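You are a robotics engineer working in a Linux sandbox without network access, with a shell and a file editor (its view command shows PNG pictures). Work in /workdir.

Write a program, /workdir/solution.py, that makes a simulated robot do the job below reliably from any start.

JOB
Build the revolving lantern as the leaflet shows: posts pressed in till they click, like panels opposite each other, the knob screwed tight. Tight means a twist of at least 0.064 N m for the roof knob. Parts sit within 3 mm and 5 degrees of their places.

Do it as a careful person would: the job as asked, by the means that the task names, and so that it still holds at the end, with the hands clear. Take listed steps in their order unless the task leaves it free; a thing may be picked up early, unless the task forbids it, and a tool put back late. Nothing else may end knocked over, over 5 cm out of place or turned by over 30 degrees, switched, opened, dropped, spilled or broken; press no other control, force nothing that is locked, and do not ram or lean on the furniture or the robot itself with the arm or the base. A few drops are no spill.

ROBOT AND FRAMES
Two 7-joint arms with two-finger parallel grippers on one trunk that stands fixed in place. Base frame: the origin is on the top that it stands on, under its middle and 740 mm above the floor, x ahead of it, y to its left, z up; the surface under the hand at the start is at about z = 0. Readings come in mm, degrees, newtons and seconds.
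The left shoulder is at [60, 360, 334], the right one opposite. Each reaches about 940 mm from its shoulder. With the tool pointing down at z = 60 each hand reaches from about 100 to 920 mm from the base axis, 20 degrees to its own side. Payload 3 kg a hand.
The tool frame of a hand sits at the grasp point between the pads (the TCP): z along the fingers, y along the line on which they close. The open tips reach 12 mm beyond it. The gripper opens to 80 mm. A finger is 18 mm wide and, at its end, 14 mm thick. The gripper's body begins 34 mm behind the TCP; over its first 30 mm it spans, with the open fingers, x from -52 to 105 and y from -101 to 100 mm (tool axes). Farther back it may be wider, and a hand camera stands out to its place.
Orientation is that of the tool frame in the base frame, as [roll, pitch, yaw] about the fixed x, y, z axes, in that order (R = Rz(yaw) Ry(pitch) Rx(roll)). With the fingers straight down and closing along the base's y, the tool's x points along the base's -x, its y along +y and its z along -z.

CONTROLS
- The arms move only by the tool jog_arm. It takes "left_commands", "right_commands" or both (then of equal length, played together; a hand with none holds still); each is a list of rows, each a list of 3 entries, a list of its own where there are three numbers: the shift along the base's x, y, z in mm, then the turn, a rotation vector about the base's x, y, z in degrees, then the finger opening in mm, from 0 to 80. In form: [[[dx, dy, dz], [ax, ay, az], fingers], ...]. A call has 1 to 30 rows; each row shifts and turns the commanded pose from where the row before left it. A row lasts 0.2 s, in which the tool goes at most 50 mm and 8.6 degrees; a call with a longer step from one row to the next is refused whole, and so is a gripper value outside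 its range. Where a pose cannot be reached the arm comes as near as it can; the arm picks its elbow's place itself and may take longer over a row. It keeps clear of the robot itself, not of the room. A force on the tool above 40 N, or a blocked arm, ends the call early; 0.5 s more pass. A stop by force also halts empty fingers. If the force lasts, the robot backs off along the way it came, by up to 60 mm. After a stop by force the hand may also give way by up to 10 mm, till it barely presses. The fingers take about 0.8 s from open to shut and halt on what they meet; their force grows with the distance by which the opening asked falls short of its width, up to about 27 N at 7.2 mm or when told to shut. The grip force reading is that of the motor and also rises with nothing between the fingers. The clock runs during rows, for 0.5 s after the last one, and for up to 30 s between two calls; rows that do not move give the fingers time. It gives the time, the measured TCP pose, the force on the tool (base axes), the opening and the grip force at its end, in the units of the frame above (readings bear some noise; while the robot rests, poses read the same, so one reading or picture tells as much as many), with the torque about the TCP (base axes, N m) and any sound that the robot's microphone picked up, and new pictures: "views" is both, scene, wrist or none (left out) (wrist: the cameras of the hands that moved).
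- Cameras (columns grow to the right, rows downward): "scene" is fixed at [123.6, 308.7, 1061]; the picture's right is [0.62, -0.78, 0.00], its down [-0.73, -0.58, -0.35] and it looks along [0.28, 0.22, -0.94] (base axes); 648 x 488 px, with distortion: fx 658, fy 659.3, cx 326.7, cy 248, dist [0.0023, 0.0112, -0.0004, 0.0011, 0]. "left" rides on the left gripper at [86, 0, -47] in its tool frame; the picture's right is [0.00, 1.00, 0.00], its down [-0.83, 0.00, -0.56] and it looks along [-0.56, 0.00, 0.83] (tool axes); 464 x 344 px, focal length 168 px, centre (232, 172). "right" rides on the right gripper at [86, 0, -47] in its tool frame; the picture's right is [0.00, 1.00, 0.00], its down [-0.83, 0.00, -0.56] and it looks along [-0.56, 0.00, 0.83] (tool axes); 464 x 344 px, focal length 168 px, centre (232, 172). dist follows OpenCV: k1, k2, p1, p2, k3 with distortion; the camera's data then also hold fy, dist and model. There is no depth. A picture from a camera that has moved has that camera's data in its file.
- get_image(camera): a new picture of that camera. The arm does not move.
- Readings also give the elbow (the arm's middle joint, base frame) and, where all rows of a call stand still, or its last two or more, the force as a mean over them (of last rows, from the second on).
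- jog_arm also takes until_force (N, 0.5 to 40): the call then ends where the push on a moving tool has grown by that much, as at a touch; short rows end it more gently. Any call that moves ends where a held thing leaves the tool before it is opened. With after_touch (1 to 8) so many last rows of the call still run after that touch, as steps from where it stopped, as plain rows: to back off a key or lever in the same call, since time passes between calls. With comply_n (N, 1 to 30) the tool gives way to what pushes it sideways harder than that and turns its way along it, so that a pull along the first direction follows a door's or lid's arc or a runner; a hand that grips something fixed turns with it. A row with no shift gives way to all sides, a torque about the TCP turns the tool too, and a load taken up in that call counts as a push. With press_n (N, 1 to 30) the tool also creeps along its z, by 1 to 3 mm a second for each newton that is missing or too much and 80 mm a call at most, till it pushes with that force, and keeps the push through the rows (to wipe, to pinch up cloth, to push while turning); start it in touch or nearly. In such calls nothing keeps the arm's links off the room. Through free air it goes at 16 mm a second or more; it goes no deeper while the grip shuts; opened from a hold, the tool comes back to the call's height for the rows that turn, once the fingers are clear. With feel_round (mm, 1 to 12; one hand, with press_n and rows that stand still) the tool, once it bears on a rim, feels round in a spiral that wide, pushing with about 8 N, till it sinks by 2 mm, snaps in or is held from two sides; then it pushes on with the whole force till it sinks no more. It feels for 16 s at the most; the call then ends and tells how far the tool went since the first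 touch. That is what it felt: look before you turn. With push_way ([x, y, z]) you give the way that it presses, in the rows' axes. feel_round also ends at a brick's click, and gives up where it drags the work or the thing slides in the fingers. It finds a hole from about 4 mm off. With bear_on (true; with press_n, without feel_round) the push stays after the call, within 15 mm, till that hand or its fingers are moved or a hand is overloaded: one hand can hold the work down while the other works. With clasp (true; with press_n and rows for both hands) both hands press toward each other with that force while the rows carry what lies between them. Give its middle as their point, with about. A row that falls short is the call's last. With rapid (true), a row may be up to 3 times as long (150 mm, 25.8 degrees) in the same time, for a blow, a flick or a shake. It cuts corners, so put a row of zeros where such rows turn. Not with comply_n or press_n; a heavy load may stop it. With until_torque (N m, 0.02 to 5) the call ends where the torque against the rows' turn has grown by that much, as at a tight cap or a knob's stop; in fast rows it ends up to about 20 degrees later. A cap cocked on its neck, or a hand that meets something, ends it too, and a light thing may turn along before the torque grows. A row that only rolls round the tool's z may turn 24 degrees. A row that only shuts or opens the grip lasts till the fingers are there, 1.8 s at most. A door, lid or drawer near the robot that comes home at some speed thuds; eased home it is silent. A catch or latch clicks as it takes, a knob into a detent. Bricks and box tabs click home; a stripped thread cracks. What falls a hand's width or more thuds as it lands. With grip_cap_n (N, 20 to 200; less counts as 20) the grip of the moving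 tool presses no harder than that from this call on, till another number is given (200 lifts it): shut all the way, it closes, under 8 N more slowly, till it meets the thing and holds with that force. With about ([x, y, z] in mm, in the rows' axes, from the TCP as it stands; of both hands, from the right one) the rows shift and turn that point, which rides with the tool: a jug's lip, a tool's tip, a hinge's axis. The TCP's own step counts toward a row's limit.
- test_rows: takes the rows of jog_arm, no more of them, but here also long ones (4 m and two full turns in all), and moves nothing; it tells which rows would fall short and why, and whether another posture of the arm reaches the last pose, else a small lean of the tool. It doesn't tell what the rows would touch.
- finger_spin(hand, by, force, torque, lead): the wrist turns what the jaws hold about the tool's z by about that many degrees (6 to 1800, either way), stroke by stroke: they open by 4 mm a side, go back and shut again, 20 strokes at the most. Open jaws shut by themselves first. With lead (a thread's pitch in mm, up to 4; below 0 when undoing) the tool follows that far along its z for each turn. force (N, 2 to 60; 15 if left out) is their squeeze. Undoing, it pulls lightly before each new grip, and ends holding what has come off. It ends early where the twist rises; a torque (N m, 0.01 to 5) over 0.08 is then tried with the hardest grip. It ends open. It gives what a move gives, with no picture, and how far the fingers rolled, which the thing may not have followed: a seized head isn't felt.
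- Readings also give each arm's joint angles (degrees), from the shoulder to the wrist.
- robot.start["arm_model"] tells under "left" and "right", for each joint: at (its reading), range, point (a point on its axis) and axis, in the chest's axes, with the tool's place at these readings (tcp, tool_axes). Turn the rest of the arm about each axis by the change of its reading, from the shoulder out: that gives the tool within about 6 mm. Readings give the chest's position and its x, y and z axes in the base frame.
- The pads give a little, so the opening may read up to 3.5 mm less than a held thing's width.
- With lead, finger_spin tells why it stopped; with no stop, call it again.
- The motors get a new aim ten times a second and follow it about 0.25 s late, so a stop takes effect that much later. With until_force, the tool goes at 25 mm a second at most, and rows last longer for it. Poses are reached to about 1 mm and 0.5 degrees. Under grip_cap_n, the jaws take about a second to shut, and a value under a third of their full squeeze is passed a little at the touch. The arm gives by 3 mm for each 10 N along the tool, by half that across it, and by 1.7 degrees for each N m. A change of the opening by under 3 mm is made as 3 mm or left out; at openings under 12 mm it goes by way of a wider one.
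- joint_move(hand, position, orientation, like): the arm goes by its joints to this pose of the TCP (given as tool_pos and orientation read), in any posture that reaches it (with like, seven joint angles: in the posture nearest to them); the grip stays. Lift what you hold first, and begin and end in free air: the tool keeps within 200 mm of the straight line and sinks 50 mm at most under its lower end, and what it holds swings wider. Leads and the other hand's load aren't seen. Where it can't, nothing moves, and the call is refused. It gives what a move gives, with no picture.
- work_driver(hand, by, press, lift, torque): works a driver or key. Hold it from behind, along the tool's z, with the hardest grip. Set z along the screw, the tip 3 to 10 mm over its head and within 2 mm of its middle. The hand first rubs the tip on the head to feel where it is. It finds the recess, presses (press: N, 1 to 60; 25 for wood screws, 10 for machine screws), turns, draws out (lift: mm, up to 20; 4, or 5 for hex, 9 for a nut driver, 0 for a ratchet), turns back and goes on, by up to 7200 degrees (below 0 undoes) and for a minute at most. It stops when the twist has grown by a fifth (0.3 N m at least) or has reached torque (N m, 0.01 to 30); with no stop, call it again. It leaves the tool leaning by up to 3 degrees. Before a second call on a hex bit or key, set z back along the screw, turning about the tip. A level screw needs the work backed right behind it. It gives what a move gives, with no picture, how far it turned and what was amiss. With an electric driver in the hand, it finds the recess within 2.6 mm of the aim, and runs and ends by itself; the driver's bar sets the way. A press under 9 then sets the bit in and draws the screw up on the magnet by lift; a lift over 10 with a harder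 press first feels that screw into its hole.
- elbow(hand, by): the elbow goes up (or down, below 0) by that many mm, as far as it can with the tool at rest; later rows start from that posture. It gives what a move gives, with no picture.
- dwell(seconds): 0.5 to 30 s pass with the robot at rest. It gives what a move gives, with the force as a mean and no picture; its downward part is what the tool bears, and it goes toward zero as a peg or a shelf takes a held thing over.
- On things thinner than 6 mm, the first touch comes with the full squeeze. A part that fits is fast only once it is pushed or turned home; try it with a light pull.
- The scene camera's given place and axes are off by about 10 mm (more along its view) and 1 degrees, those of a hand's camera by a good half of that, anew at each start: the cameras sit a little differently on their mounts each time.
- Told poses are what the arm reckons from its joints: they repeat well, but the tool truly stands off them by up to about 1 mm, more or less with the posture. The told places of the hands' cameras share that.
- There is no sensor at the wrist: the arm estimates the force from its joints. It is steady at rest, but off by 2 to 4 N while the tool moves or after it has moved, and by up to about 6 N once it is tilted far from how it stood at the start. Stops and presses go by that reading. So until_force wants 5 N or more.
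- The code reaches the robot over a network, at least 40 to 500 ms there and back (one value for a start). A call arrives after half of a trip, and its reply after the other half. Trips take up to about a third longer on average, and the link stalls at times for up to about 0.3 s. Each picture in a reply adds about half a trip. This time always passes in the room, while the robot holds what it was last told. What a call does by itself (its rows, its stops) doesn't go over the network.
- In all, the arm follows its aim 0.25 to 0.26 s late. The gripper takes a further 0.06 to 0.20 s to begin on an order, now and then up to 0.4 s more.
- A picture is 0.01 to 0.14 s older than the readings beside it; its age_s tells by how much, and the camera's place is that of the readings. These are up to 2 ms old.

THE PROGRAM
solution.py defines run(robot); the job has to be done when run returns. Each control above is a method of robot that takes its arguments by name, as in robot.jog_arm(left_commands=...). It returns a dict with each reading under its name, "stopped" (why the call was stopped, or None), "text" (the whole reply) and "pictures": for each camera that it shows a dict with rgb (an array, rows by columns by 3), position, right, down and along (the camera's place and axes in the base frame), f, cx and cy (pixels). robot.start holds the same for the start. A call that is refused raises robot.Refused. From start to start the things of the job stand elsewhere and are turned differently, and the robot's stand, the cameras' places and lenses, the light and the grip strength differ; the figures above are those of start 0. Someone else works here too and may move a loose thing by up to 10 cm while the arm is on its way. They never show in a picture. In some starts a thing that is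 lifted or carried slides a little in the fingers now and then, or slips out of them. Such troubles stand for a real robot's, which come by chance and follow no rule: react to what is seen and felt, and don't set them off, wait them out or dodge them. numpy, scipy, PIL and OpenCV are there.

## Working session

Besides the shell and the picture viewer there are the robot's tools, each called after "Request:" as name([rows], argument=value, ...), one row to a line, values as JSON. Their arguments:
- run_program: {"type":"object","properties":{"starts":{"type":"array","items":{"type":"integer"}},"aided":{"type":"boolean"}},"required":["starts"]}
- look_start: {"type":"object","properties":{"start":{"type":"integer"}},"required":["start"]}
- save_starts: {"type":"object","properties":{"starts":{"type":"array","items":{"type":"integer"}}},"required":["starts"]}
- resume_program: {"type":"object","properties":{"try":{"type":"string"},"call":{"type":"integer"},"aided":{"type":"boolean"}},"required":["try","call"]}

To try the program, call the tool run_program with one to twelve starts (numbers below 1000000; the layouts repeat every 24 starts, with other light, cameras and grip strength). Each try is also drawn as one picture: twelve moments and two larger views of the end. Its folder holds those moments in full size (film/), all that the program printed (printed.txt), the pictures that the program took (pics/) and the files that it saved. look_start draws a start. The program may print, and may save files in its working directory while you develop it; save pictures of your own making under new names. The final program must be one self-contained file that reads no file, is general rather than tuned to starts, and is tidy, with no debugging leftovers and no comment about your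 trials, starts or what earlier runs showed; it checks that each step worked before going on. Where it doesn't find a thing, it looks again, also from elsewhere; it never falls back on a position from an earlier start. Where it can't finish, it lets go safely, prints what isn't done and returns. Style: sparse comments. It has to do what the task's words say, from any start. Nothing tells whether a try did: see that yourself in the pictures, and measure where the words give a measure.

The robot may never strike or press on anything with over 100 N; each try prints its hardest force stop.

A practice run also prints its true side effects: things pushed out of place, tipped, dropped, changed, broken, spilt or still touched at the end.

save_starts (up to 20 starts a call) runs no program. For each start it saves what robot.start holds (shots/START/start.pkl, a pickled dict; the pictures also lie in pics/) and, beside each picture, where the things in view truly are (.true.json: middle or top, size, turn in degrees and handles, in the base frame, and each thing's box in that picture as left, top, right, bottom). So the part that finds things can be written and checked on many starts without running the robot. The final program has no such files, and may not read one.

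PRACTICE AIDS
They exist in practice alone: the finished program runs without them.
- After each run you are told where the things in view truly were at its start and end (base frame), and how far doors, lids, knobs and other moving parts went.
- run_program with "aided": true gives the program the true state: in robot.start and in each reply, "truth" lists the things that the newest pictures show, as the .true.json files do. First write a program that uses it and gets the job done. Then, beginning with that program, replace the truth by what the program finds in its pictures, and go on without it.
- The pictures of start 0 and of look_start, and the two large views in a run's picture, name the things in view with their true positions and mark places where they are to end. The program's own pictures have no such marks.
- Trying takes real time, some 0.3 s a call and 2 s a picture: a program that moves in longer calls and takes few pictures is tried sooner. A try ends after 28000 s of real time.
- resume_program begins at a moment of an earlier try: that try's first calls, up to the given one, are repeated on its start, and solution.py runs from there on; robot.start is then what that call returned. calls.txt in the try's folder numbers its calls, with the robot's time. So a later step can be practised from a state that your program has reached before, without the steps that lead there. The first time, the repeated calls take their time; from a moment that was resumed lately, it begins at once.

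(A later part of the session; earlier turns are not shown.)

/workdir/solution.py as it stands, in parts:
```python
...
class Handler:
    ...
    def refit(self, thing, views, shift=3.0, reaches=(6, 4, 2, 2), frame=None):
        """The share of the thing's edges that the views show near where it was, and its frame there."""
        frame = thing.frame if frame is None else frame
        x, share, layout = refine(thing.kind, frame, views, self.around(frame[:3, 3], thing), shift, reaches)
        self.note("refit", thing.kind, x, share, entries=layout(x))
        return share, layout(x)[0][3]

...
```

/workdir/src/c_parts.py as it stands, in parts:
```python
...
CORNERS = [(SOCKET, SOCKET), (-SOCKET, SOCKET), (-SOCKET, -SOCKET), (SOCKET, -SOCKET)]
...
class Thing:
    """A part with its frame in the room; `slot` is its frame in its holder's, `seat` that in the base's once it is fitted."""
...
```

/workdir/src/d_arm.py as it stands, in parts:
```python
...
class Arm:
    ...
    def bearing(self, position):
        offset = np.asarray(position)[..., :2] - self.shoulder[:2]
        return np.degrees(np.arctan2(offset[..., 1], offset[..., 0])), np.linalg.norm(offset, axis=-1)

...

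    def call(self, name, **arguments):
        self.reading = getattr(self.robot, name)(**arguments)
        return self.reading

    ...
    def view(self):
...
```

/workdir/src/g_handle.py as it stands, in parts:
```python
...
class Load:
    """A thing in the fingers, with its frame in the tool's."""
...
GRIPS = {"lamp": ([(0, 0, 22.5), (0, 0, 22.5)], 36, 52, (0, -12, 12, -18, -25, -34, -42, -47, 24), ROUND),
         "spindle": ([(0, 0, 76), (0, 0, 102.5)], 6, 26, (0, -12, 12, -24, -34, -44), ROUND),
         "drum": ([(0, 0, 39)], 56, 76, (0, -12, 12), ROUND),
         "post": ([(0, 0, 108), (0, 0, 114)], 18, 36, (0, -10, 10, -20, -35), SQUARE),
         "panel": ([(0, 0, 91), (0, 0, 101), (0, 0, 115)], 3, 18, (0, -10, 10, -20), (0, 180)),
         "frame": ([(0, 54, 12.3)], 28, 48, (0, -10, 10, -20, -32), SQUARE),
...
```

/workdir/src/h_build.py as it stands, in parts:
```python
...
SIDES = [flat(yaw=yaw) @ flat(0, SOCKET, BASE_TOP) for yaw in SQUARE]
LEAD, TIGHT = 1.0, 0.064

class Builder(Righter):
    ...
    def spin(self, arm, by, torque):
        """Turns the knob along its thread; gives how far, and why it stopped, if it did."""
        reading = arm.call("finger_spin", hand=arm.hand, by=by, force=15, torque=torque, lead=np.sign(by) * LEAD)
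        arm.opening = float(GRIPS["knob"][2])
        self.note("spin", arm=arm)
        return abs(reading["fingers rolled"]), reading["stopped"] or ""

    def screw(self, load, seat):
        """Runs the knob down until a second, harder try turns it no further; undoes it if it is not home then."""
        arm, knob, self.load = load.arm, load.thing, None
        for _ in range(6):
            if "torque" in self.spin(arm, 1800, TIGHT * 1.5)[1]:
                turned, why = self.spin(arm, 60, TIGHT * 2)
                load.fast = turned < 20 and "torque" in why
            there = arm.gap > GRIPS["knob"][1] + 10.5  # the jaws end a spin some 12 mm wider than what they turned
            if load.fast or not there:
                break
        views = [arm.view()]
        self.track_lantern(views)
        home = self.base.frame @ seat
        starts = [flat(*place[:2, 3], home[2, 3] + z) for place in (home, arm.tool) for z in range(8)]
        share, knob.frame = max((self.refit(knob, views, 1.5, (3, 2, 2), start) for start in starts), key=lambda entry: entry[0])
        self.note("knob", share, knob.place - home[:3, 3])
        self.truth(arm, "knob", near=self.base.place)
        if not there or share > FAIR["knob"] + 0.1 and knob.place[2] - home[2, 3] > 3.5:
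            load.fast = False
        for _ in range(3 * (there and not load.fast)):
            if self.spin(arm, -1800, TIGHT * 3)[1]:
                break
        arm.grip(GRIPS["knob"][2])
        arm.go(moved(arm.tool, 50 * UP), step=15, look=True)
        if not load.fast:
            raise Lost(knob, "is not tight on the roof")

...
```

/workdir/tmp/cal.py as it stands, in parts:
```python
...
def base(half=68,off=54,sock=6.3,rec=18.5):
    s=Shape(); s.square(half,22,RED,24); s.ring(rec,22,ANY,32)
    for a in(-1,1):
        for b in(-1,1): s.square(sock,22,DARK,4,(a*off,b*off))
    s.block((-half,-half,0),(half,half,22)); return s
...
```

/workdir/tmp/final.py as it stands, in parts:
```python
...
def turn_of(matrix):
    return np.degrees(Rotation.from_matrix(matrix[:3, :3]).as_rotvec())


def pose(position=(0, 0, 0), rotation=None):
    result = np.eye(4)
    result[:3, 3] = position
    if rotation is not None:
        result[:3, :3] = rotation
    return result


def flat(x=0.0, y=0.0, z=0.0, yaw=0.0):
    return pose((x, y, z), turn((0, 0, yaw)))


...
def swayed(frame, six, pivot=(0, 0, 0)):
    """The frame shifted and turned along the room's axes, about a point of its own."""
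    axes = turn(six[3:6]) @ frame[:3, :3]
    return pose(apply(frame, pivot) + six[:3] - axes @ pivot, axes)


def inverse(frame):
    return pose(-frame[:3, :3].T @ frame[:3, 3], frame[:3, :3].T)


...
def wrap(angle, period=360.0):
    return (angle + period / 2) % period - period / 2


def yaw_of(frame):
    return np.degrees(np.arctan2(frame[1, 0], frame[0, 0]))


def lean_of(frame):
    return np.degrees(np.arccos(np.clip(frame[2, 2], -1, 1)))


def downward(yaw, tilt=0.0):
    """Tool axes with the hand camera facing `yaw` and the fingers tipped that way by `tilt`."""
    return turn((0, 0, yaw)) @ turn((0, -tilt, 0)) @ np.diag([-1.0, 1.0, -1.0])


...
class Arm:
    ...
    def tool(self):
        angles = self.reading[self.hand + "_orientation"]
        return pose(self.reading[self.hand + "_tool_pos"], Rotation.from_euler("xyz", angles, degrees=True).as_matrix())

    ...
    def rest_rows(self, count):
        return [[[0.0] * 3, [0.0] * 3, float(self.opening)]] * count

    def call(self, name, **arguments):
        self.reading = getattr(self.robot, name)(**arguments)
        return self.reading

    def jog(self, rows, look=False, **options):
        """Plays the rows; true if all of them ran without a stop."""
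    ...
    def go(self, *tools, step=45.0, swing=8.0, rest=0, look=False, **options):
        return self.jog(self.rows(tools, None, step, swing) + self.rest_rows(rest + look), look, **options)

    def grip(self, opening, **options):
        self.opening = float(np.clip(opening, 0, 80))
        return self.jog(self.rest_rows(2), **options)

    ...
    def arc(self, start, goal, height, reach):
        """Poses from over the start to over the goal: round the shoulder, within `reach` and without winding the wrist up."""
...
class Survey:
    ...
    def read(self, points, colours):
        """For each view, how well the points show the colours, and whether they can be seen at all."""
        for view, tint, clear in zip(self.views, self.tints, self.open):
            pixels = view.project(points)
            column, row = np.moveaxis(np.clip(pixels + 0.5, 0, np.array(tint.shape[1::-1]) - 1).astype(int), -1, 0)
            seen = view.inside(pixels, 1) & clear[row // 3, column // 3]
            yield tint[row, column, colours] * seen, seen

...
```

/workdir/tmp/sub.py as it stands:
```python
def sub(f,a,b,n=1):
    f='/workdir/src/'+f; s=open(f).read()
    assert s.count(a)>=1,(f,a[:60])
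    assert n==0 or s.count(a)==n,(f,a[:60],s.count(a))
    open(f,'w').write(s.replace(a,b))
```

```bash
cd /workdir; cat > dev/e17.py <<'EOF'
def run(robot):
    R=Arm(robot,'right'); L=Arm(robot,'left')
    goal=pose((260,50,190),downward(49))
    R.go(*R.arc(R.tool,goal,380,560),goal,look=True)
    print(robot.start['arm_model']['left']['range'])
    def T(tag,r=None):
        p=robot.get_image(camera='left')
        d={t['name'][:9]:t for t in p.get('truth',[])}
        s=' '.join('%s %s y%.0f t%s'%(k[:3]+k[-1],np.int_(d[k]['centre']),d[k]['yaw'],d[k]['tilt']) for k in('lantern b','picture d','lantern r','roof knob') if k in d)
        r=r or L.reading
        print(tag,s,r['left_tool_pos'],r['left_orientation'],np.int_(L.joints)[[2,6]],L.gap,r['left_grasp_force'],'t%.0f'%r['clock'],r.get('fingers rolled'),r.get('strokes'),(r['stopped'] or '')[:70],flush=True)
        return d.get('picture d',{}).get('tilt',0)>2
    T('start')
    z=L.tool[2,3]; y0=np.degrees(np.arctan2(-L.tool[0,1],L.tool[1,1]))
    for i in range(15):
        start=pose((402.8,214.8,z),downward(y0)); z-=135/360
        L.opening=32.
        back=turn_of(L.tool[:3,:3].T@start[:3,:3])[2]; n=int(np.ceil(abs(back)/23))
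        L.jog(L.rest_rows(1)+[[[0,0,0],(L.tool[:3,2]*back/n).tolist(),32.]]*n) if i else L.grip(32)
        L.go(start,rest=1); L.grip(21)
        L.jog([[[0,0,-135/360/6],(L.tool[:3,2]*22.5).tolist(),21.]]*6,until_torque=0.08)
        if T('s%d'%i): return
    L.grip(32); L.go(pose((402.8,214.8,z),downward(y0)),rest=1)
    r=L.call('finger_spin',hand='left',by=1800,force=15,torque=0.08,lead=1.0)
    if T('soft',r): return
    for tq in (0.08,0.096,0.128):
        L.go(pose((402.8,214.8,z),downward(np.degrees(np.arctan2(-L.tool[0,1],L.tool[1,1])))),rest=1) if not L.__setattr__('opening',38.) else 0
        r=L.call('finger_spin',hand='left',by=60,force=15,torque=tq,lead=1.0)
        if T('tq %.3f'%tq,r): return
EOF
./mk e17
```

```text
(no output)
```

Request:
resume_program(try="050_start15", call=655, aided=true)

```text
start 15: the program ran to its end; ended at 1391 s after 91 calls; force stops 0; side effects: none; picture: runs/055_start15/film.png
truly, at the start (base frame, mm): lantern base middle [261.0, 185.0, 11.0], turned -43.0 degrees; red lantern panel middle [352.0, 675.0, 59.0], turned -90.0 degrees; yellow lantern panel middle [432.0, 675.0, 59.0], turned -90.0 degrees; red lantern panel middle [392.0, 675.0, 59.0], turned -90.0 degrees; yellow lantern panel middle [472.0, 675.0, 59.0], turned -90.0 degrees; round lamp middle [549.0, 682.0, 12.0], turned 122.0 degrees; brass spindle middle [213.0, 554.0, 56.0], turned -87.0 degrees; picture drum middle [417.0, 193.0, 29.0], turned 48.0 degrees; top frame middle [244.0, 396.0, 6.0], turned 12.0 degrees; lantern roof middle [420.0, 395.0, 36.0], turned 81.0 degrees; grooved post middle [392.0, 562.0, 75.0], turned -87.0 degrees; grooved post middle [347.0, 560.0, 75.0], turned -87.0 degrees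; grooved post middle [302.0, 558.0, 75.0], turned -87.0 degrees; grooved post middle [258.0, 556.0, 75.0], turned -87.0 degrees; roof knob middle [184.0, 617.0, 13.0], turned 11.0 degrees; feed guide middle [421.0, -45.0, 46.0], turned -90.0 degrees
truly, at the end (base frame, mm): lantern base middle [403.0, 215.0, 11.0], turned -41.0 degrees; red lantern panel middle [443.0, 180.0, 76.0], turned -131.0 degrees; yellow lantern panel middle [432.0, 674.0, 59.0], turned -88.0 degrees; red lantern panel middle [363.0, 250.0, 76.0], turned -131.0 degrees; yellow lantern panel middle [438.0, 255.0, 76.0], turned -41.0 degrees; round lamp middle [403.0, 215.0, 26.0], turned 27.0 degrees; picture drum middle [403.0, 215.0, 87.0], turned 96.0 degrees; top frame middle [403.0, 215.0, 138.0], turned -132.0 degrees; lantern roof middle [402.0, 215.0, 172.0], turned 47.0 degrees; grooved post middle [479.0, 220.0, 78.0], turned -132.0 degrees; grooved post middle [398.0, 291.0, 78.0], turned -131.0 degrees; grooved post middle [327.0, 210.0, 78.0], turned -131.0 degrees; grooved post middle [408.0, 138.0, 78.0], turned 139.0 degrees; roof knob middle [402.0, 215.0, 216.0], turned -49.0 degrees; ringed roller middle [255.0, -45.0, 70.0], turned -90.0 degrees; fluted roller middle [345.0, -45.0, 81.0], turned -90.0 degrees
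4] [180.0, -0.1, 73.1] [  0 -83] 24.8 17.4 t1240 None None 
s8 lanb [403 215  11] y-41 t0 picd [403 215  87] y96 t0 lanr [403 215 172] y47 t0 roob [403 215 220] y18 t0 [402.6, 214.6, 213.9] [-180.0, -0.1, -177.5] [16 19] 24.8 20.2 t1246 None None stopped in row 3 (left hand): the torque grew by the amount asked; the
s9 lanb [403 215  11] y-41 t0 picd [403 215  87] y96 t0 lanr [403 215 172] y46 t0 roob [403 215 220] y-117 t0 [403.2, 214.6, 213.3] [180.0, 0.0, 73.3] [ -2 -82] 25.2 20.4 t1252 None None 
s10 lanb [403 215  11] y-41 t0 picd [403 215  87] y96 t0 lanr [403 215 172] y47 t0 roob [403 215 219] y-126 t0 [402.8, 214.8, 213.4] [179.9, -0.2, -160.8] [18 35] 25.2 20.2 t1258 None None stopped in row 2 (left hand): the torque grew by the amount asked; the
s11 lanb [403 215  11] y-41 t0 picd [403 215  87] y96 t0 lanr [403 215 172] y47 t0 roob [403 215 219] y98 t0 [403.1, 214.8, 213.1] [-179.8, 0.0, 73.5] [ -2 -82] 25.2 20.5 t1264 None None 
s12 lanb [403 215  11] y-41 t0 picd [403 215  87] y96 t0 lanr [403 214 172] y48 t0 roob [403 214 219] y80 t0 [403.0, 214.2, 212.9] [-179.9, -0.1, -169.6] [16 27] 24.8 20.1 t1270 None None stopped in row 3 (left hand): the torque grew by the amount asked; the
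s13 lanb [403 215  11] y-41 t0 picd [403 215  87] y96 t0 lanr [402 215 172] y48 t0 roob [402 215 219] y56 t0 [403.1, 214.4, 212.7] [-179.9, -0.1, -175.9] [15 21] 25.2 20.6 t1275 None None stopped in row 3 (left hand): the torque grew by the amount asked; the
s14 lanb [403 215  11] y-41 t0 picd [403 215  87] y96 t0 lanr [402 215 172] y48 t0 roob [402 215 219] y51 t0 [402.4, 214.7, 212.3] [-179.9, -0.1, -157.0] [18 38] 24.8 20.4 t1280 None None stopped in row 2 (left hand): the torque grew by the amount asked; the
soft lanb [403 215  11] y-41 t0 picd [403 215  87] y96 t0 lanr [402 215 172] y47 t0 roob [402 215 216] y131 t0 [402.3, 214.3, 208.3] [-179.3, -0.3, -71.4] [ -45 -208] 39.6 0.1 t1345 1000.0 6 
tq 0.080 lanb [403 215  11] y-41 t0 picd [403 215  87] y96 t0 lanr [402 215 172] y47 t0 roob [402 215 216] y71 t0 [402.3, 215.8, 211.4] [-180.0, 0.0, -70.7] [ -44 -208] 38.4 0.2 t1360 60.0 1 
tq 0.096 lanb [403 215  11] y-41 t0 picd [403 215  87] y96 t0 lanr [402 215 172] y47 t0 roob [402 215 216] y11 t0 [402.5, 214.8, 211.3] [-179.9, 0.1, -69.6] [ -42 -208] 39.2 0.0 t1375 60.0 1 
tq 0.128 lanb [403 215  11] y-41 t0 picd [403 215  87] y96 t0 lanr [402 215 172] y47 t0 roob [402 215 216] y-49 t0 [402.3, 215.0, 211.1] [-179.9, 0.0, -68.8] [ -41 -208] 39.6 0.0 t1390 60.0 1
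```

```bash
cd /workdir; cat runs/055_start15/printed.txt | cut -c1-330 | sed 's/lanb \[403 215  11\] y-41 t0 picd \[403 215  87\] y96 t0/same/'
```

```text
[[-164.0, 164.0], [-99.0, 99.0], [-164.0, 164.0], [6.0, 174.0], [-164.0, 164.0], [-33.0, 179.0], [-209.0, 119.0]]
start same lanr [402 215 173] y48 t1 roob [403 215 222] y149 t1 [402.4, 214.6, 217.0] [179.3, -1.3, -151.3] [25 41] 24.4 41.0 t1185 None None stopped in row 5 (left hand): the force on the tool changed by as much
s0 same lanr [402 215 172] y49 t0 roob [402 215 221] y147 t0 [402.2, 214.6, 217.2] [-179.8, -0.1, -154.3] [24 38] 24.8 19.8 t1200 None None stopped in row 2 (left hand): the torque grew by the amount asked; the
s1 same lanr [403 215 172] y47 t0 roob [403 215 221] y12 t0 [402.4, 214.5, 216.3] [179.8, -0.4, 73.8] [  1 -83] 24.8 19.8 t1206 None None 
s2 same lanr [404 215 172] y50 t0 roob [404 215 221] y9 t0 [402.7, 214.8, 215.9] [179.9, 0.1, -157.1] [24 36] 24.8 18.3 t1212 None None stopped in row 2 (left hand): the torque grew by the amount asked; the
s3 same lanr [403 214 172] y48 t0 roob [403 214 220] y-127 t0 [402.8, 215.1, 216.2] [-180.0, -0.3, 73.5] [  1 -83] 24.4 19.6 t1218 None None stopped in row 6 (left hand): the torque grew by the amount asked; the
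s4 same lanr [402 214 172] y49 t0 roob [402 214 220] y-146 t0 [403.0, 214.1, 215.7] [-179.7, 0.1, -171.7] [19 23] 24.4 19.9 t1224 None None stopped in row 3 (left hand): the torque grew by the amount asked; the
s5 same lanr [402 215 172] y49 t0 roob [402 215 220] y-170 t0 [403.0, 215.2, 215.1] [-179.9, -0.1, -174.5] [18 21] 25.6 20.4 t1229 None None stopped in row 3 (left hand): the torque grew by the amount asked; the
s6 same lanr [402 215 172] y50 t0 roob [402 215 220] y179 t0 [402.7, 214.8, 215.2] [-180.0, 0.0, -163.0] [20 32] 24.8 19.8 t1234 None None stopped in row 2 (left hand): the torque grew by the amount asked; the
s7 same lanr [403 215 172] y47 t0 roob [403 215 220] y43 t0 [402.4, 214.5, 214.4] [180.0, -0.1, 73.1] [  0 -83] 24.8 17.4 t1240 None None 
s8 same lanr [403 215 172] y47 t0 roob [403 215 220] y18 t0 [402.6, 214.6, 213.9] [-180.0, -0.1, -177.5] [16 19] 24.8 20.2 t1246 None None stopped in row 3 (left hand): the torque grew by the amount asked; the
s9 same lanr [403 215 172] y46 t0 roob [403 215 220] y-117 t0 [403.2, 214.6, 213.3] [180.0, 0.0, 73.3] [ -2 -82] 25.2 20.4 t1252 None None 
s10 same lanr [403 215 172] y47 t0 roob [403 215 219] y-126 t0 [402.8, 214.8, 213.4] [179.9, -0.2, -160.8] [18 35] 25.2 20.2 t1258 None None stopped in row 2 (left hand): the torque grew by the amount asked; the
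s11 same lanr [403 215 172] y47 t0 roob [403 215 219] y98 t0 [403.1, 214.8, 213.1] [-179.8, 0.0, 73.5] [ -2 -82] 25.2 20.5 t1264 None None 
s12 same lanr [403 214 172] y48 t0 roob [403 214 219] y80 t0 [403.0, 214.2, 212.9] [-179.9, -0.1, -169.6] [16 27] 24.8 20.1 t1270 None None stopped in row 3 (left hand): the torque grew by the amount asked; the
s13 same lanr [402 215 172] y48 t0 roob [402 215 219] y56 t0 [403.1, 214.4, 212.7] [-179.9, -0.1, -175.9] [15 21] 25.2 20.6 t1275 None None stopped in row 3 (left hand): the torque grew by the amount asked; the
s14 same lanr [402 215 172] y48 t0 roob [402 215 219] y51 t0 [402.4, 214.7, 212.3] [-179.9, -0.1, -157.0] [18 38] 24.8 20.4 t1280 None None stopped in row 2 (left hand): the torque grew by the amount asked; the
soft same lanr [402 215 172] y47 t0 roob [402 215 216] y131 t0 [402.3, 214.3, 208.3] [-179.3, -0.3, -71.4] [ -45 -208] 39.6 0.1 t1345 1000.0 6 
tq 0.080 same lanr [402 215 172] y47 t0 roob [402 215 216] y71 t0 [402.3, 215.8, 211.4] [-180.0, 0.0, -70.7] [ -44 -208] 38.4 0.2 t1360 60.0 1 
tq 0.096 same lanr [402 215 172] y47 t0 roob [402 215 216] y11 t0 [402.5, 214.8, 211.3] [-179.9, 0.1, -69.6] [ -42 -208] 39.2 0.0 t1375 60.0 1 
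tq 0.128 same lanr [402 215 172] y47 t0 roob [402 215 216] y-49 t0 [402.3, 215.0, 211.1] [-179.9, 0.0, -68.8] [ -41 -208] 39.6 0.0 t1390 60.0 1 
```

```bash
cd /workdir; cat src/a_geom.py | sed -n 1,89p; sed -n 1,135p src/g_handle.py
```

```text
"""Builds the revolving lantern with two arms, guided by the hand cameras and by touch."""
import contextlib
import functools
import itertools

import cv2
import numpy as np
from scipy.spatial.transform import Rotation

UP = np.array([0.0, 0.0, 1.0])
HANDS = ("left", "right")


# ---------------------------------------------------------------- geometry

def turn(vector):
    return Rotation.from_rotvec(np.radians(np.asarray(vector, float))).as_matrix()


def turn_of(matrix):
    return np.degrees(Rotation.from_matrix(matrix[:3, :3]).as_rotvec())


def pose(position=(0, 0, 0), rotation=None):
    result = np.eye(4)
    result[:3, 3] = position
    if rotation is not None:
        result[:3, :3] = rotation
    return result


def flat(x=0.0, y=0.0, z=0.0, yaw=0.0):
    return pose((x, y, z), turn((0, 0, yaw)))


def nudge(six):
    return pose(six[:3], turn(six[3:6]))


def moved(frame, shift):
    return pose(frame[:3, 3] + shift, frame[:3, :3])


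def swayed(frame, six, pivot=(0, 0, 0)):
    """The frame shifted and turned along the room's axes, about a point of its own."""
    axes = turn(six[3:6]) @ frame[:3, :3]
    return pose(apply(frame, pivot) + six[:3] - axes @ pivot, axes)


def inverse(frame):
    return pose(-frame[:3, :3].T @ frame[:3, 3], frame[:3, :3].T)


def apply(frame, points):
    return np.asarray(points, float) @ frame[:3, :3].T + frame[:3, 3]


def unit(vectors):
    vectors = np.asarray(vectors, float)
    return vectors / np.maximum(np.linalg.norm(vectors, axis=-1, keepdims=True), 1e-9)


def wrap(angle, period=360.0):
    return (angle + period / 2) % period - period / 2


def yaw_of(frame):
    return np.degrees(np.arctan2(frame[1, 0], frame[0, 0]))


def lean_of(frame):
    return np.degrees(np.arccos(np.clip(frame[2, 2], -1, 1)))


def downward(yaw, tilt=0.0):
    """Tool axes with the hand camera facing `yaw` and the fingers tipped that way by `tilt`."""
    return turn((0, 0, yaw)) @ turn((0, -tilt, 0)) @ np.diag([-1.0, 1.0, -1.0])


def apart(a, b):
    return np.linalg.norm(a[:3, 3] - b[:3, 3])


def stride(a, b, step, swing):
    """The shift and the turn of the equal steps from one pose to another, and their number."""
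    shift, twist = (b - a)[:3, 3], turn_of(b[:3, :3] @ a[:3, :3].T)
    count = int(max(1, np.ceil(np.linalg.norm(shift) / step), np.ceil(np.linalg.norm(twist) / swing)))
    return shift / count, twist / count, count



# ---------------------------------------------------------------- handling

class Load:
    """A thing in the fingers, with its frame in the tool's."""

    def __init__(self, arm, thing, held, slant):
        self.arm, self.thing, self.gap = arm, thing, arm.gap
        self.held = self.origin = held
        self.source, self.slant, self.slid, self.fast = thing.frame, slant, 0.0, False
        width = GRIPS[thing.grip][1]
        self.least = arm.opening + 1.3 if thing.grip == "drum" else max(1.2, min(self.gap - 2.5, 0.7 * self.gap, width - 4))

    @property
    def frame(self):
        return self.arm.tool @ self.held


# Grasp points in the part's frame (the surest first), its width there, the opening to come with, the hand's tilts,
# and the yaws at which the part looks alike.
ROUND, SQUARE = np.arange(0, 360, 10), np.arange(0, 360, 90)
GRIPS = {"lamp": ([(0, 0, 22.5), (0, 0, 22.5)], 36, 52, (0, -12, 12, -18, -25, -34, -42, -47, 24), ROUND),
         "spindle": ([(0, 0, 76), (0, 0, 102.5)], 6, 26, (0, -12, 12, -24, -34, -44), ROUND),
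         "drum": ([(0, 0, 39)], 56, 76, (0, -12, 12), ROUND),
         "post": ([(0, 0, 108), (0, 0, 114)], 18, 36, (0, -10, 10, -20, -35), SQUARE),
         "panel": ([(0, 0, 91), (0, 0, 101), (0, 0, 115)], 3, 18, (0, -10, 10, -20), (0, 180)),
         "frame": ([(0, 54, 12.3)], 28, 48, (0, -10, 10, -20, -32), SQUARE),
         "roof": ([(0, 0, 56.7)], 22, 42, (0, -10, 10, -20), SQUARE),
         "knob": ([(0, 0, 14.5)], 26, 44, (0,), ROUND),
         "tip": ([(0, 0, 71)], 4, 22, (0, -10, 10), ROUND)}


def tip_depth(tilt):
    return 12 * np.cos(np.radians(tilt)) + 9 * abs(np.sin(np.radians(tilt)))


def grasps(thing):
    """Tool poses in the part's frame, each with its price."""
    kind = thing.grip
    points, _, _, tilts, _ = GRIPS[kind]
    yaws = {"frame": (0, 180), "roof": (0, 15, -15, 30, -30)}.get(kind, (0,))
    for (rank, point), tilt, yaw in itertools.product(enumerate(points), tilts, yaws):
        shift = np.zeros(3)
        if kind in ("lamp", "frame", "roof", "tip") or (kind == "spindle" and rank):
            shift[[0, 2]] = -(10 - 9 * rank if kind == "lamp" else 6) * np.sin(np.radians(tilt)), tip_depth(tilt) - 12
        yield pose(point + turn((0, 0, yaw)) @ shift, downward(yaw, tilt)), 3 * rank ** 2 + abs(tilt) / 12 + abs(wrap(yaw, 180)) / 30
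    if thing.fallen and kind in RODS:
        lean = lean_of(thing.frame)
        for z, tilt in itertools.product((112, 100) if kind == "post" else (74, 64), (45, 50, 35, 20, 0, -20)):
            aside = max(least_height(tilt - lean) - apply(thing.frame, (0, 0, z))[2], 0)
            if aside < 11.5:
                yield pose((-aside, 0, z), downward(0, tilt)), abs(tilt) / 12 + aside / 4


def shut_to(thing, held):
    """The opening to ask for; the drum's wall and the spindle's tip are only eased in."""
    if thing.grip == "drum":
        return 44 if abs(held[1, 2]) > 0.5 else 51
    return 3 if thing.grip == "tip" else 0


def knee(tool):
    """How far a hand has to go straight up to be clear of what it has gripped."""
    return 42 if tool[2, 3] > 70 else 18


def raised(tool, rise, slant):
    """The pose `rise` further up a way that starts between the fingers and then leans by `slant`."""
    between = UP - tool[2, 1] * tool[:3, 1]
    aside = min(rise, knee(tool)) * (between / max(between[2], 0.3) - UP) * (1, 1, 0)
    return moved(tool, rise * UP + aside + np.interp(rise, (knee(tool), 108), (0, 90)) * slant)


class Handler:
    def __init__(self, robot):
        self.robot = robot
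        self.arms = [Arm(robot, hand) for hand in HANDS]
        self.things, self.base, self.active, self.load = [], None, None, None
        self.clutter = np.zeros(GRID.shape[:2], np.float32)
        self.shunned, self.hindered, self.doubts, self.caution = [], [], [], 0.0
        self.body = (robot_shape([arm.shoulder for arm in self.arms]), np.eye(4))

    def note(self, *words, **data):
        pass

    def space(self, *without):
        return Space(height_map([(t.shape, t.frame) for t in self.things if t not in without]), self.clutter)

    def around(self, position, *without, radius=260):
        return [self.body] + [(t.shape, t.frame) for t in self.things
                              if t not in without and np.linalg.norm(t.place[:2] - position[:2]) < radius]

    def polar(self, arm, bearing, radius, z, tilt=0.0):
        return pose(arm.shoulder * (1, 1, 0) + turn((0, 0, bearing)) @ (radius, 0, z), downward(bearing, tilt))

    def travel(self, arm, goal, height=260.0, look=False):
        route = self.way(arm, goal, height)
        if route is None:
            height = max(height, 300) + 60
            arm.go(moved(arm.tool, max(height - arm.tool[2, 3], 1) * UP))
            self.note("JOINT MOVE", arm.refusal, arm=arm)
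            arm.swing(moved(goal, max(height - goal[2, 3], 0) * UP))
        else:
            arm.go(*route[:-1])
        self.check_load()
        if arm.reading["stopped"]:
            self.note("BUMP", arm=arm)
            self.caution += 40
            raise Blocked("the %s hand met something on its way" % arm.hand)
        arm.raise_elbow()
        self.settle(arm, goal, look)

    def way(self, arm, goal, height, start=(), onward=()):
        """A route through `start` to the goal that clears all things and that the arm can follow, also `onward`."""
        here, load = start[-1] if start else arm.tool, self.load
        space = self.space(*[load.thing] if load else [])
        carried = load.thing.points(load.held) if load and load.arm is arm else NOTHING
        inward, ahead = unit((arm.shoulder - here[:3, 3]) * (1, 1, 0)), np.array([1.0, 0, 0])
        routes, height = [], height + self.caution
        for detour, side, reach, least in ((0, ahead, 2000, 230), (0, ahead, 520, 230), (90, ahead, 2000, 230), (130, inward, 2000, 230),
                                           (180, ahead, 2000, 230), (200, inward, 2000, 0), (200, unit(inward + ahead), 2000, 0)):
            lead = [here, moved(here, detour * side)]
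            rise = max(space.headroom(lead, arm.opening, carried), min(height, least)) - here[2, 3]
            lead = [moved(tool, max(rise, 0) * UP) for tool in lead]
            z = max(height, space.headroom(arm.arc(lead[1], goal, height, reach), arm.opening, carried))
            route = lead * (detour > 0) + arm.arc(lead[1], goal, z, reach) + [goal]
            routes.append((z + 25 * (reach < 2000) + 2 * detour, route))
        for _, route in sorted(routes, key=lambda entry: entry[0]):
            if arm.reaches(list(start) + route + list(onward)):
                return route
        return None

    def settle(self, arm, goal, look=False, **options):
        for _ in range(3):
```

```bash
cd /workdir; grep -n "def knob_shape" -A8 src/c_parts.py; grep -n "def roof_shape" -A14 src/c_parts.py; python3 - <<'EOF'
exec(open('/workdir/tmp/sub.py').read())
sub('src/d_arm.py','''    def call(self, name, **arguments):''','''    def roll_rows(self, angle, lead=0.0):
        count, axis = int(abs(angle) // 23) + 1, self.tool[:3, 2]
        return [[(axis * lead * angle / 360 / count).tolist(), (axis * angle / count).tolist(), float(self.opening)]] * count

    def call(self, name, **arguments):''')
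sub('src/h_build.py','LEAD, TIGHT = 1.0, 0.064','LEAD, TIGHT, STROKE, STROKES = 1.0, 0.064, 135, 15')
sub('src/h_build.py','''    def screw(self, load, seat):
        """Runs the knob down until a second, harder try turns it no further; undoes it if it is not home then."""
        arm, knob, self.load = load.arm, load.thing, None
        for _ in range(6):
            if "torque" in self.spin(arm, 1800, TIGHT * 1.5)[1]:
                turned, why = self.spin(arm, 60, TIGHT * 2)
''','''    def poise(self, arm, place):
        """Brings the open fingers upright round the knob, wound back for a stroke."""
        middle = arm.bearing(place)[0] + 45 * arm.sense
        arm.grip(34)
        arm.jog(arm.roll_rows(wrap(yaw_of(arm.tool) + 180 - middle) - STROKE / 2))
        arm.go(pose(place, downward(middle + STROKE / 2)), rest=1)

    def run_down(self, arm, place):
        """Turns the knob nearly home, each stroke centred anew so that the lantern is not rocked."""
        arm.go(swayed(arm.tool, np.array([0, 0, 0, 0, 0, -30])))
        for _ in range(STROKES):
            self.poise(arm, place)
            arm.grip(GRIPS["knob"][1] - 5)
            arm.jog(arm.roll_rows(STROKE, LEAD) + arm.rest_rows(1), look=True)
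            self.note("stroke", arm=arm)
            if arm.gap < GRIPS["knob"][1] - 3.5 or self.track_lantern([arm.view()]) < 0.42:
                return

    def screw(self, load, seat):
        """Runs the knob down until a second, harder try turns it no further; undoes it if it is not home then."""
        arm, knob, self.load = load.arm, load.thing, None
        place = np.append((load.frame + self.base.frame)[:2, 3] / 2, seat[2, 3] + 17)
        self.run_down(arm, place)
        for _ in range(6):
            self.poise(arm, place)
            if "torque" in self.spin(arm, 540, TIGHT * 1.25)[1]:
                self.poise(arm, place)
                turned, why = self.spin(arm, 60, TIGHT * 1.75)
''')
EOF
cat > dev/e17.py <<'EOF'
class Dev(Logged,Builder):
    def note(self,*w,arm=None,**k):
        if w[0] in('stroke','spin'):
            p=self.robot.get_image(camera='left'); d={t['name'][:9]:t for t in p.get('truth',[])}; r=arm.reading
            s=' '.join('%s %s y%.0f t%s'%(k[:3]+k[-1],np.int_(d[k]['centre']),d[k]['yaw'],d[k]['tilt']) for k in('lantern b','picture d','lantern r','roof knob') if k in d)
            print(w[0],s,r['left_tool_pos'],np.int_(arm.joints)[[2,6]],arm.gap,'t%.0f'%r['clock'],r.get('fingers rolled'),r.get('strokes'),(r['stopped'] or '')[-20:],flush=True)
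    def track_lantern(self,views):
        s=super().track_lantern(views); print('   %.2f'%s,self.base.place.round(1),end=' '); return s
def run(robot):
    d=Dev(robot); L,R=d.arms
    goal=pose((260,50,190),downward(49))
    R.go(*R.arc(R.tool,goal,380,560),goal,look=True)
    B=flat(403,215,0,-41); d.base=Thing('base',B); d.things=[d.base]
    def add(kind,seat,colour=None):
        t=Thing(kind,B@seat,colour); t.seat=seat; d.things.append(t); return t
    add('lamp',flat(z=14)); add('frame',flat(z=132)); roof=add('roof',flat(z=136))
    for c in CORNERS: add('post',flat(*c,9))
    for i,c in enumerate(('red','yellow','red','yellow')): add('panel',SIDES[i],c) if i!=1 else 0
    knob=Thing('knob',flat(402.2,214.6,203.5)); d.things.append(knob); L.opening=0.; d.active=L
    load=Load(L,knob,inverse(L.tool)@knob.frame,np.zeros(3))
    d.track_lantern([L.view()])
    d.screw(load,flat(z=197))
EOF
./mk e17
```

```text
120:def knob_shape():
121-    shape = Shape()
122-    for r0, z0, r1, z1, count in ((13, 0, 12.8, 17, 8), (12, 17.3, 5.5, 21, 2), (5.5, 21, 7.7, 27, 3),
123-                                  (7.7, 27, 4.7, 32, 3), (4.7, 32, 0.6, 36, 3)):
124-        shape.cone(r0, z0, r1, z1, BRASS, count)
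125-    shape.ring(13, 0, ANY, 24)
126-    shape.ring(12.3, 17.3, ANY, 24)
127-    shape.ring(3.2, 0, DARK, 10)
128-    return shape
105:def roof_shape():
106-    shape = Shape()
107-    shape.square(66, 17, ANY, 20)
108-    shape.square(66, 13, GREEN, 10)
109-    shape.block((-66, -66, 13), (66, 66, 17))
110-    shape.block((-39, -39, 0), (39, 39, 13))
111-    shape.cone(66, 17, 40, 24, count=0, sides=4)
112-    shape.cone(40, 24, 9, 43, count=0, sides=4)
113-    shape.cone(10.9, 44, 10.9, 61, ANY, 4)
114-    shape.ring(10.9, 61, ANY, 20)
115-    shape.cone(2.8, 61, 2.8, 71, BRASS, 3)
116-    shape.ring(2.1, 72, ANY, 8)
117-    return shape
118-
119-
Traceback (most recent call last):
  File "<stdin>", line 2, in <module>
  File "<string>", line 2, in sub
FileNotFoundError: [Errno 2] No such file or directory: '/workdir/src/src/d_arm.py'
```

Request:
resume_program(try="050_start15", call=655, aided=true)

```text
start 15: the program crashed; ended at 1383 s after 16 calls; force stops 0; side effects: none; picture: runs/056_start15/film.png
truly, at the start (base frame, mm): lantern base middle [261.0, 185.0, 11.0], turned -43.0 degrees; red lantern panel middle [352.0, 675.0, 59.0], turned -90.0 degrees; yellow lantern panel middle [432.0, 675.0, 59.0], turned -90.0 degrees; red lantern panel middle [392.0, 675.0, 59.0], turned -90.0 degrees; yellow lantern panel middle [472.0, 675.0, 59.0], turned -90.0 degrees; round lamp middle [549.0, 682.0, 12.0], turned 122.0 degrees; brass spindle middle [213.0, 554.0, 56.0], turned -87.0 degrees; picture drum middle [417.0, 193.0, 29.0], turned 48.0 degrees; top frame middle [244.0, 396.0, 6.0], turned 12.0 degrees; lantern roof middle [420.0, 395.0, 36.0], turned 81.0 degrees; grooved post middle [392.0, 562.0, 75.0],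 turned -87.0 degrees; grooved post middle [347.0, 560.0, 75.0], turned -87.0 degrees; grooved post middle [302.0, 558.0, 75.0], turned -87.0 degrees; grooved post middle [258.0, 556.0, 75.0], turned -87.0 degrees; roof knob middle [184.0, 617.0, 13.0], turned 11.0 degrees; feed guide middle [421.0, -45.0, 46.0], turned -90.0 degrees
truly, at the end (base frame, mm): lantern base middle [399.0, 214.0, 11.0], turned -46.0 degrees; yellow lantern panel middle [432.0, 674.0, 59.0], turned -88.0 degrees; red lantern panel middle [362.0, 252.0, 76.0], turned -136.0 degrees; yellow lantern panel middle [437.0, 252.0, 76.0], turned -46.0 degrees; round lamp middle [399.0, 214.0, 26.0], turned 22.0 degrees; picture drum middle [394.0, 214.0, 87.0], turned 92.0 degrees; top frame middle [399.0, 214.0, 138.0], turned -135.0 degrees; lantern roof middle [400.0, 214.0, 172.0], turned 45.0 degrees; grooved post middle [475.0, 213.0, 78.0], turned -136.0 degrees; grooved post middle [400.0, 290.0, 78.0], turned -135.0 degrees; grooved post middle [322.0, 215.0, 78.0], turned -135.0 degrees; grooved post middle [398.0, 138.0, 78.0], turned 135.0 degrees; roof knob middle [400.0, 214.0, 216.0], turned 28.0 degrees; ringed roller middle [255.0, -45.0, 70.0], turned -90.0 degrees; fluted roller middle [345.0, -45.0, 81.0], turned -90.0 degrees; bronze bush middle [235.0, 50.0, 11.0], turned -90.0 degrees
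   0.38 [403. 215.   0.] spin lanb [403 215  11] y-41 t0 picd [403 215  87] y96 t0 lanr [401 215 172] y49 t0 roob [401 215 218] y46 t0 [400.9, 214.7, 214.0] [ -46 -208] 38.4 t1267 1180.0 7 
spin lanb [403 215  11] y-41 t0 picd [403 215  87] y96 t0 lanr [401 215 172] y49 t0 roob [401 215 215] y-134 t0 [400.5, 215.3, 211.1] [ -45 -208] 38.8 t1332 900.0 6 
spin lanb [400 215  11] y-44 t0 picd [396 215  87] y93 t4 lanr [399 214 172] y46 t0 roob [399 214 215] y147 t0 [399.9, 214.2, 210.3] [ -23 -118] 38.8 t1355 64.0 3 the torque asked for
spin lanb [399 214  11] y-46 t0 picd [394 214  87] y92 t4 lanr [398 214 172] y44 t0 roob [398 214 215] y146 t0 [399.5, 214.2, 209.8] [ -25 -125] 39.2 t1368 2.0 2 the torque asked for
   0.54 [403. 215.   0.] spin lanb [399 214  11] y-46 t0 picd [394 214  87] y92 t4 lanr [400 214 177] y45 t0 roob [400 214 221] y28 t0 [400.1, 213.5, 215.0] [ 19 107] 24.8 t1379 -250.0 2 ad and is still held
Traceback (most recent call last):
  File "solution.py", line 2335, in run
    d.screw(load,flat(z=197))
    ~~~~~~~^^^^^^^^^^^^^^^^^^
  File "solution.py", line 2224, in screw
    raise Lost(knob, "is not tight on the roof")
<run_path>.Lost: the knob is not tight on the roof
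```

```bash
cd /workdir; cat runs/056_start15/printed.txt | cut -c1-330 | sed 's/lanb \[403 215  11\] y-41 t0 picd \[403 215  87\] y96 t0/same/'
```

```text
   0.38 [403. 215.   0.] spin same lanr [401 215 172] y49 t0 roob [401 215 218] y46 t0 [400.9, 214.7, 214.0] [ -46 -208] 38.4 t1267 1180.0 7 
spin same lanr [401 215 172] y49 t0 roob [401 215 215] y-134 t0 [400.5, 215.3, 211.1] [ -45 -208] 38.8 t1332 900.0 6 
spin lanb [400 215  11] y-44 t0 picd [396 215  87] y93 t4 lanr [399 214 172] y46 t0 roob [399 214 215] y147 t0 [399.9, 214.2, 210.3] [ -23 -118] 38.8 t1355 64.0 3 the torque asked for
spin lanb [399 214  11] y-46 t0 picd [394 214  87] y92 t4 lanr [398 214 172] y44 t0 roob [398 214 215] y146 t0 [399.5, 214.2, 209.8] [ -25 -125] 39.2 t1368 2.0 2 the torque asked for
   0.54 [403. 215.   0.] spin lanb [399 214  11] y-46 t0 picd [394 214  87] y92 t4 lanr [400 214 177] y45 t0 roob [400 214 221] y28 t0 [400.1, 213.5, 215.0] [ 19 107] 24.8 t1379 -250.0 2 ad and is still held
Traceback (most recent call last):
  File "solution.py", line 2335, in run
    d.screw(load,flat(z=197))
    ~~~~~~~^^^^^^^^^^^^^^^^^^
  File "solution.py", line 2224, in screw
    raise Lost(knob, "is not tight on the roof")
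<run_path>.Lost: the knob is not tight on the roof
```

```bash
cd /workdir; python3 - <<'EOF'
exec(open('/workdir/tmp/sub.py').read())
sub('d_arm.py','''    def call(self, name, **arguments):''','''    def roll_rows(self, angle, lead=0.0):
        count, axis = int(abs(angle) // 23) + 1, self.tool[:3, 2]
        return [[(axis * lead * angle / 360 / count).tolist(), (axis * angle / count).tolist(), float(self.opening)]] * count

    def call(self, name, **arguments):''')
sub('h_build.py','LEAD, TIGHT = 1.0, 0.064','LEAD, TIGHT, STROKE, STROKES = 1.0, 0.064, 135, 15')
sub('h_build.py','''    def screw(self, load, seat):
        """Runs the knob down until a second, harder try turns it no further; undoes it if it is not home then."""
        arm, knob, self.load = load.arm, load.thing, None
        for _ in range(6):
            if "torque" in self.spin(arm, 1800, TIGHT * 1.5)[1]:
                turned, why = self.spin(arm, 60, TIGHT * 2)
''','''    def poise(self, arm, place):
        """Brings the open fingers upright round the knob, wound back for a stroke."""
        middle = arm.bearing(place)[0] + 45 * arm.sense
        arm.grip(34)
        arm.jog(arm.roll_rows(wrap(yaw_of(arm.tool) + 180 - middle) - STROKE / 2))
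        arm.go(pose(place, downward(middle + STROKE / 2)), rest=1)

    def run_down(self, arm, place):
        """Turns the knob nearly home, each stroke centred anew so that the lantern is not rocked."""
        arm.go(swayed(arm.tool, np.array([0, 0, 0, 0, 0, -30])))
        for _ in range(STROKES):
            self.poise(arm, place)
            arm.grip(GRIPS["knob"][1] - 5)
            arm.jog(arm.roll_rows(STROKE, LEAD) + arm.rest_rows(1), look=True)
            self.note("stroke", arm=arm)
            if arm.gap < GRIPS["knob"][1] - 3.5 or self.track_lantern([arm.view()]) < 0.42:
                return

    def screw(self, load, seat):
        """Runs the knob down until a second, harder try turns it no further; undoes it if it is not home then."""
        arm, knob, self.load = load.arm, load.thing, None
        place = np.append((load.frame + self.base.frame)[:2, 3] / 2, seat[2, 3] + 17)
        self.run_down(arm, place)
        for _ in range(6):
            self.poise(arm, place)
            if "torque" in self.spin(arm, 540, TIGHT * 1.25)[1]:
                self.poise(arm, place)
                turned, why = self.spin(arm, 60, TIGHT * 1.75)
''')
EOF
python3 - <<'EOF'
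s=open('/workdir/dev/e17.py').read()
s=s.replace("s=super().track_lantern(views); print('   %.2f'%s,self.base.place.round(1),end=' '); return s","return 1\n    def refit(self,t,*a,**k): return 0,t.frame")
open('/workdir/dev/e17.py','w').write(s)
EOF
./mk e17; grep -c poise solution.py
```

```text
4
```

Request:
resume_program(try="050_start15", call=655, aided=true)

```text
start 15: the program ran to its end; ended at 1355 s after 107 calls; force stops 0; side effects: none; picture: runs/057_start15/film.png
truly, at the start (base frame, mm): lantern base middle [261.0, 185.0, 11.0], turned -43.0 degrees; red lantern panel middle [352.0, 675.0, 59.0], turned -90.0 degrees; yellow lantern panel middle [432.0, 675.0, 59.0], turned -90.0 degrees; red lantern panel middle [392.0, 675.0, 59.0], turned -90.0 degrees; yellow lantern panel middle [472.0, 675.0, 59.0], turned -90.0 degrees; round lamp middle [549.0, 682.0, 12.0], turned 122.0 degrees; brass spindle middle [213.0, 554.0, 56.0], turned -87.0 degrees; picture drum middle [417.0, 193.0, 29.0], turned 48.0 degrees; top frame middle [244.0, 396.0, 6.0], turned 12.0 degrees; lantern roof middle [420.0, 395.0, 36.0], turned 81.0 degrees; grooved post middle [392.0, 562.0, 75.0], turned -87.0 degrees; grooved post middle [347.0, 560.0, 75.0], turned -87.0 degrees; grooved post middle [302.0, 558.0, 75.0], turned -87.0 degrees; grooved post middle [258.0, 556.0, 75.0], turned -87.0 degrees; roof knob middle [184.0, 617.0, 13.0], turned 11.0 degrees; feed guide middle [421.0, -45.0, 46.0], turned -90.0 degrees
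truly, at the end (base frame, mm): lantern base middle [403.0, 215.0, 11.0], turned -41.0 degrees; red lantern panel middle [444.0, 180.0, 76.0], turned -131.0 degrees; yellow lantern panel middle [432.0, 674.0, 59.0], turned -88.0 degrees; red lantern panel middle [363.0, 250.0, 76.0], turned -131.0 degrees; yellow lantern panel middle [438.0, 256.0, 76.0], turned -41.0 degrees; round lamp middle [403.0, 215.0, 26.0], turned 27.0 degrees; picture drum middle [403.0, 215.0, 87.0], turned 96.0 degrees; top frame middle [403.0, 215.0, 138.0], turned -132.0 degrees; lantern roof middle [403.0, 215.0, 172.0], turned 49.0 degrees; grooved post middle [479.0, 220.0, 78.0], turned -132.0 degrees; grooved post middle [398.0, 291.0, 78.0], turned -131.0 degrees; grooved post middle [327.0, 210.0, 78.0], turned -131.0 degrees; grooved post middle [408.0, 139.0, 78.0], turned 139.0 degrees; roof knob middle [403.0, 215.0, 215.0], turned 151.0 degrees; ringed roller middle [255.0, -45.0, 70.0], turned -90.0 degrees; fluted roller middle [345.0, -45.0, 81.0], turned -90.0 degrees
t0 lanr [403 215 172] y48 t0 roob [403 215 220] y75 t0 [402.0, 214.5, 213.1] [  -3 -111] 24.8 t1220 None None 
stroke lanb [403 215  11] y-41 t0 picd [403 215  87] y96 t0 lanr [402 215 172] y47 t0 roob [402 215 220] y-60 t0 [402.2, 215.3, 213.5] [  -3 -112] 24.8 t1228 None None 
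stroke lanb [403 215  11] y-41 t0 picd [403 215  87] y96 t0 lanr [403 216 172] y47 t0 roob [403 216 219] y164 t0 [402.5, 215.1, 214.1] [  -2 -111] 24.8 t1236 None None 
stroke lanb [403 215  11] y-41 t0 picd [403 215  87] y96 t0 lanr [402 215 172] y48 t0 roob [402 215 219] y29 t0 [402.4, 215.0, 214.5] [  -2 -112] 24.8 t1244 None None 
stroke lanb [403 215  11] y-41 t0 picd [403 215  87] y96 t0 lanr [403 215 172] y47 t0 roob [403 215 219] y-106 t0 [402.2, 215.1, 214.0] [  -3 -111] 24.8 t1252 None None 
stroke lanb [403 215  11] y-41 t0 picd [403 215  87] y96 t0 lanr [401 214 172] y48 t0 roob [401 214 218] y121 t0 [402.2, 215.1, 213.5] [  -3 -112] 24.8 t1260 None None 
stroke lanb [403 215  11] y-41 t0 picd [403 215  87] y96 t0 lanr [403 215 172] y47 t0 roob [403 215 218] y-14 t0 [401.9, 214.3, 213.8] [  -2 -112] 24.8 t1268 None None 
stroke lanb [403 215  11] y-41 t0 picd [403 215  87] y96 t0 lanr [402 214 172] y47 t0 roob [402 214 217] y-149 t0 [402.7, 214.5, 214.0] [  -3 -111] 24.8 t1275 None None 
stroke lanb [403 215  11] y-41 t0 picd [403 215  87] y96 t0 lanr [402 215 172] y47 t0 roob [402 215 217] y76 t0 [402.3, 214.8, 213.4] [  -3 -111] 24.8 t1284 None None 
stroke lanb [403 215  11] y-41 t0 picd [403 215  87] y96 t0 lanr [404 215 172] y48 t0 roob [404 215 217] y-59 t0 [403.0, 214.2, 214.0] [  -1 -111] 24.8 t1292 None None 
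stroke lanb [403 215  11] y-41 t0 picd [403 215  87] y96 t0 lanr [401 214 172] y48 t0 roob [401 214 216] y166 t0 [402.5, 215.8, 213.5] [  -3 -111] 24.8 t1300 None None 
stroke lanb [403 215  11] y-41 t0 picd [403 215  87] y96 t0 lanr [403 215 172] y47 t0 roob [403 215 216] y31 t0 [402.6, 214.5, 213.9] [  -3 -111] 24.8 t1308 None None 
stroke lanb [403 215  11] y-41 t0 picd [403 215  87] y96 t0 lanr [402 214 172] y48 t0 roob [402 214 216] y-105 t0 [402.2, 214.8, 213.9] [  -3 -112] 24.8 t1316 None None 
spin lanb [403 215  11] y-41 t0 picd [403 215  87] y96 t0 lanr [403 214 172] y49 t0 roob [403 214 215] y155 t0 [402.2, 214.3, 213.2] [ 10 -22] 38.8 t1335 87.0 3 the torque asked for
spin lanb [403 215  11] y-41 t0 picd [403 215  87] y96 t0 lanr [403 215 172] y49 t0 roob [403 215 215] y151 t0 [402.7, 214.6, 213.7] [15  5] 38.8 t1351 2.0 2 the torque asked for
```

```bash
cd /workdir; cat runs/057_start15/printed.txt | cut -c1-330 | sed 's/lanb \[403 215  11\] y-41 t0 picd \[403 215  87\] y96 t0/same/'
```

```text
stroke same lanr [402 214 172] y47 t0 roob [402 214 221] y-15 t0 [402.5, 214.0, 213.9] [  -2 -111] 24.8 t1204 None None 
stroke same lanr [402 214 172] y48 t0 roob [401 215 221] y-150 t0 [402.1, 215.1, 213.8] [  -3 -112] 24.8 t1212 None None 
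stroke same lanr [403 215 172] y48 t0 roob [403 215 220] y75 t0 [402.0, 214.5, 213.1] [  -3 -111] 24.8 t1220 None None 
stroke same lanr [402 215 172] y47 t0 roob [402 215 220] y-60 t0 [402.2, 215.3, 213.5] [  -3 -112] 24.8 t1228 None None 
stroke same lanr [403 216 172] y47 t0 roob [403 216 219] y164 t0 [402.5, 215.1, 214.1] [  -2 -111] 24.8 t1236 None None 
stroke same lanr [402 215 172] y48 t0 roob [402 215 219] y29 t0 [402.4, 215.0, 214.5] [  -2 -112] 24.8 t1244 None None 
stroke same lanr [403 215 172] y47 t0 roob [403 215 219] y-106 t0 [402.2, 215.1, 214.0] [  -3 -111] 24.8 t1252 None None 
stroke same lanr [401 214 172] y48 t0 roob [401 214 218] y121 t0 [402.2, 215.1, 213.5] [  -3 -112] 24.8 t1260 None None 
stroke same lanr [403 215 172] y47 t0 roob [403 215 218] y-14 t0 [401.9, 214.3, 213.8] [  -2 -112] 24.8 t1268 None None 
stroke same lanr [402 214 172] y47 t0 roob [402 214 217] y-149 t0 [402.7, 214.5, 214.0] [  -3 -111] 24.8 t1275 None None 
stroke same lanr [402 215 172] y47 t0 roob [402 215 217] y76 t0 [402.3, 214.8, 213.4] [  -3 -111] 24.8 t1284 None None 
stroke same lanr [404 215 172] y48 t0 roob [404 215 217] y-59 t0 [403.0, 214.2, 214.0] [  -1 -111] 24.8 t1292 None None 
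stroke same lanr [401 214 172] y48 t0 roob [401 214 216] y166 t0 [402.5, 215.8, 213.5] [  -3 -111] 24.8 t1300 None None 
stroke same lanr [403 215 172] y47 t0 roob [403 215 216] y31 t0 [402.6, 214.5, 213.9] [  -3 -111] 24.8 t1308 None None 
stroke same lanr [402 214 172] y48 t0 roob [402 214 216] y-105 t0 [402.2, 214.8, 213.9] [  -3 -112] 24.8 t1316 None None 
spin same lanr [403 214 172] y49 t0 roob [403 214 215] y155 t0 [402.2, 214.3, 213.2] [ 10 -22] 38.8 t1335 87.0 3 the torque asked for
spin same lanr [403 215 172] y49 t0 roob [403 215 215] y151 t0 [402.7, 214.6, 213.7] [15  5] 38.8 t1351 2.0 2 the torque asked for
```

```bash
cd /workdir; python3 - <<'EOF'
exec(open('/workdir/tmp/sub.py').read())
sub('h_build.py','STROKE, STROKES = 1.0, 0.064, 135, 15','STROKE, STROKES = 1.0, 0.064, 100, 20')
sub('h_build.py','''        arm.jog(arm.roll_rows(wrap(yaw_of(arm.tool) + 180 - middle) - STROKE / 2))
        arm.go(pose(place, downward(middle + STROKE / 2)), rest=1)
''','''        arm.jog(arm.roll_rows(wrap(yaw_of(arm.tool) + 180 - middle) - STROKE / 2, LEAD) + arm.rest_rows(1))
        if np.linalg.norm((arm.tool[:3, 3] - place) * (1, 1, 0.4)) > 0.7 or lean_of(arm.tool) < 179:
            arm.go(pose(place, downward(middle + STROKE / 2)), rest=1)
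''')
EOF
cat >> dev/e17.py <<'EOF'
    place=np.array([402.6,214.8,214])
    for tq in (0.05,0.064,0.08,0.096,0.11):
        d.poise(L,place); print('undo',tq,end=' '); d.spin(L,-20,tq)
EOF
./mk e17
```

```text
(no output)
```

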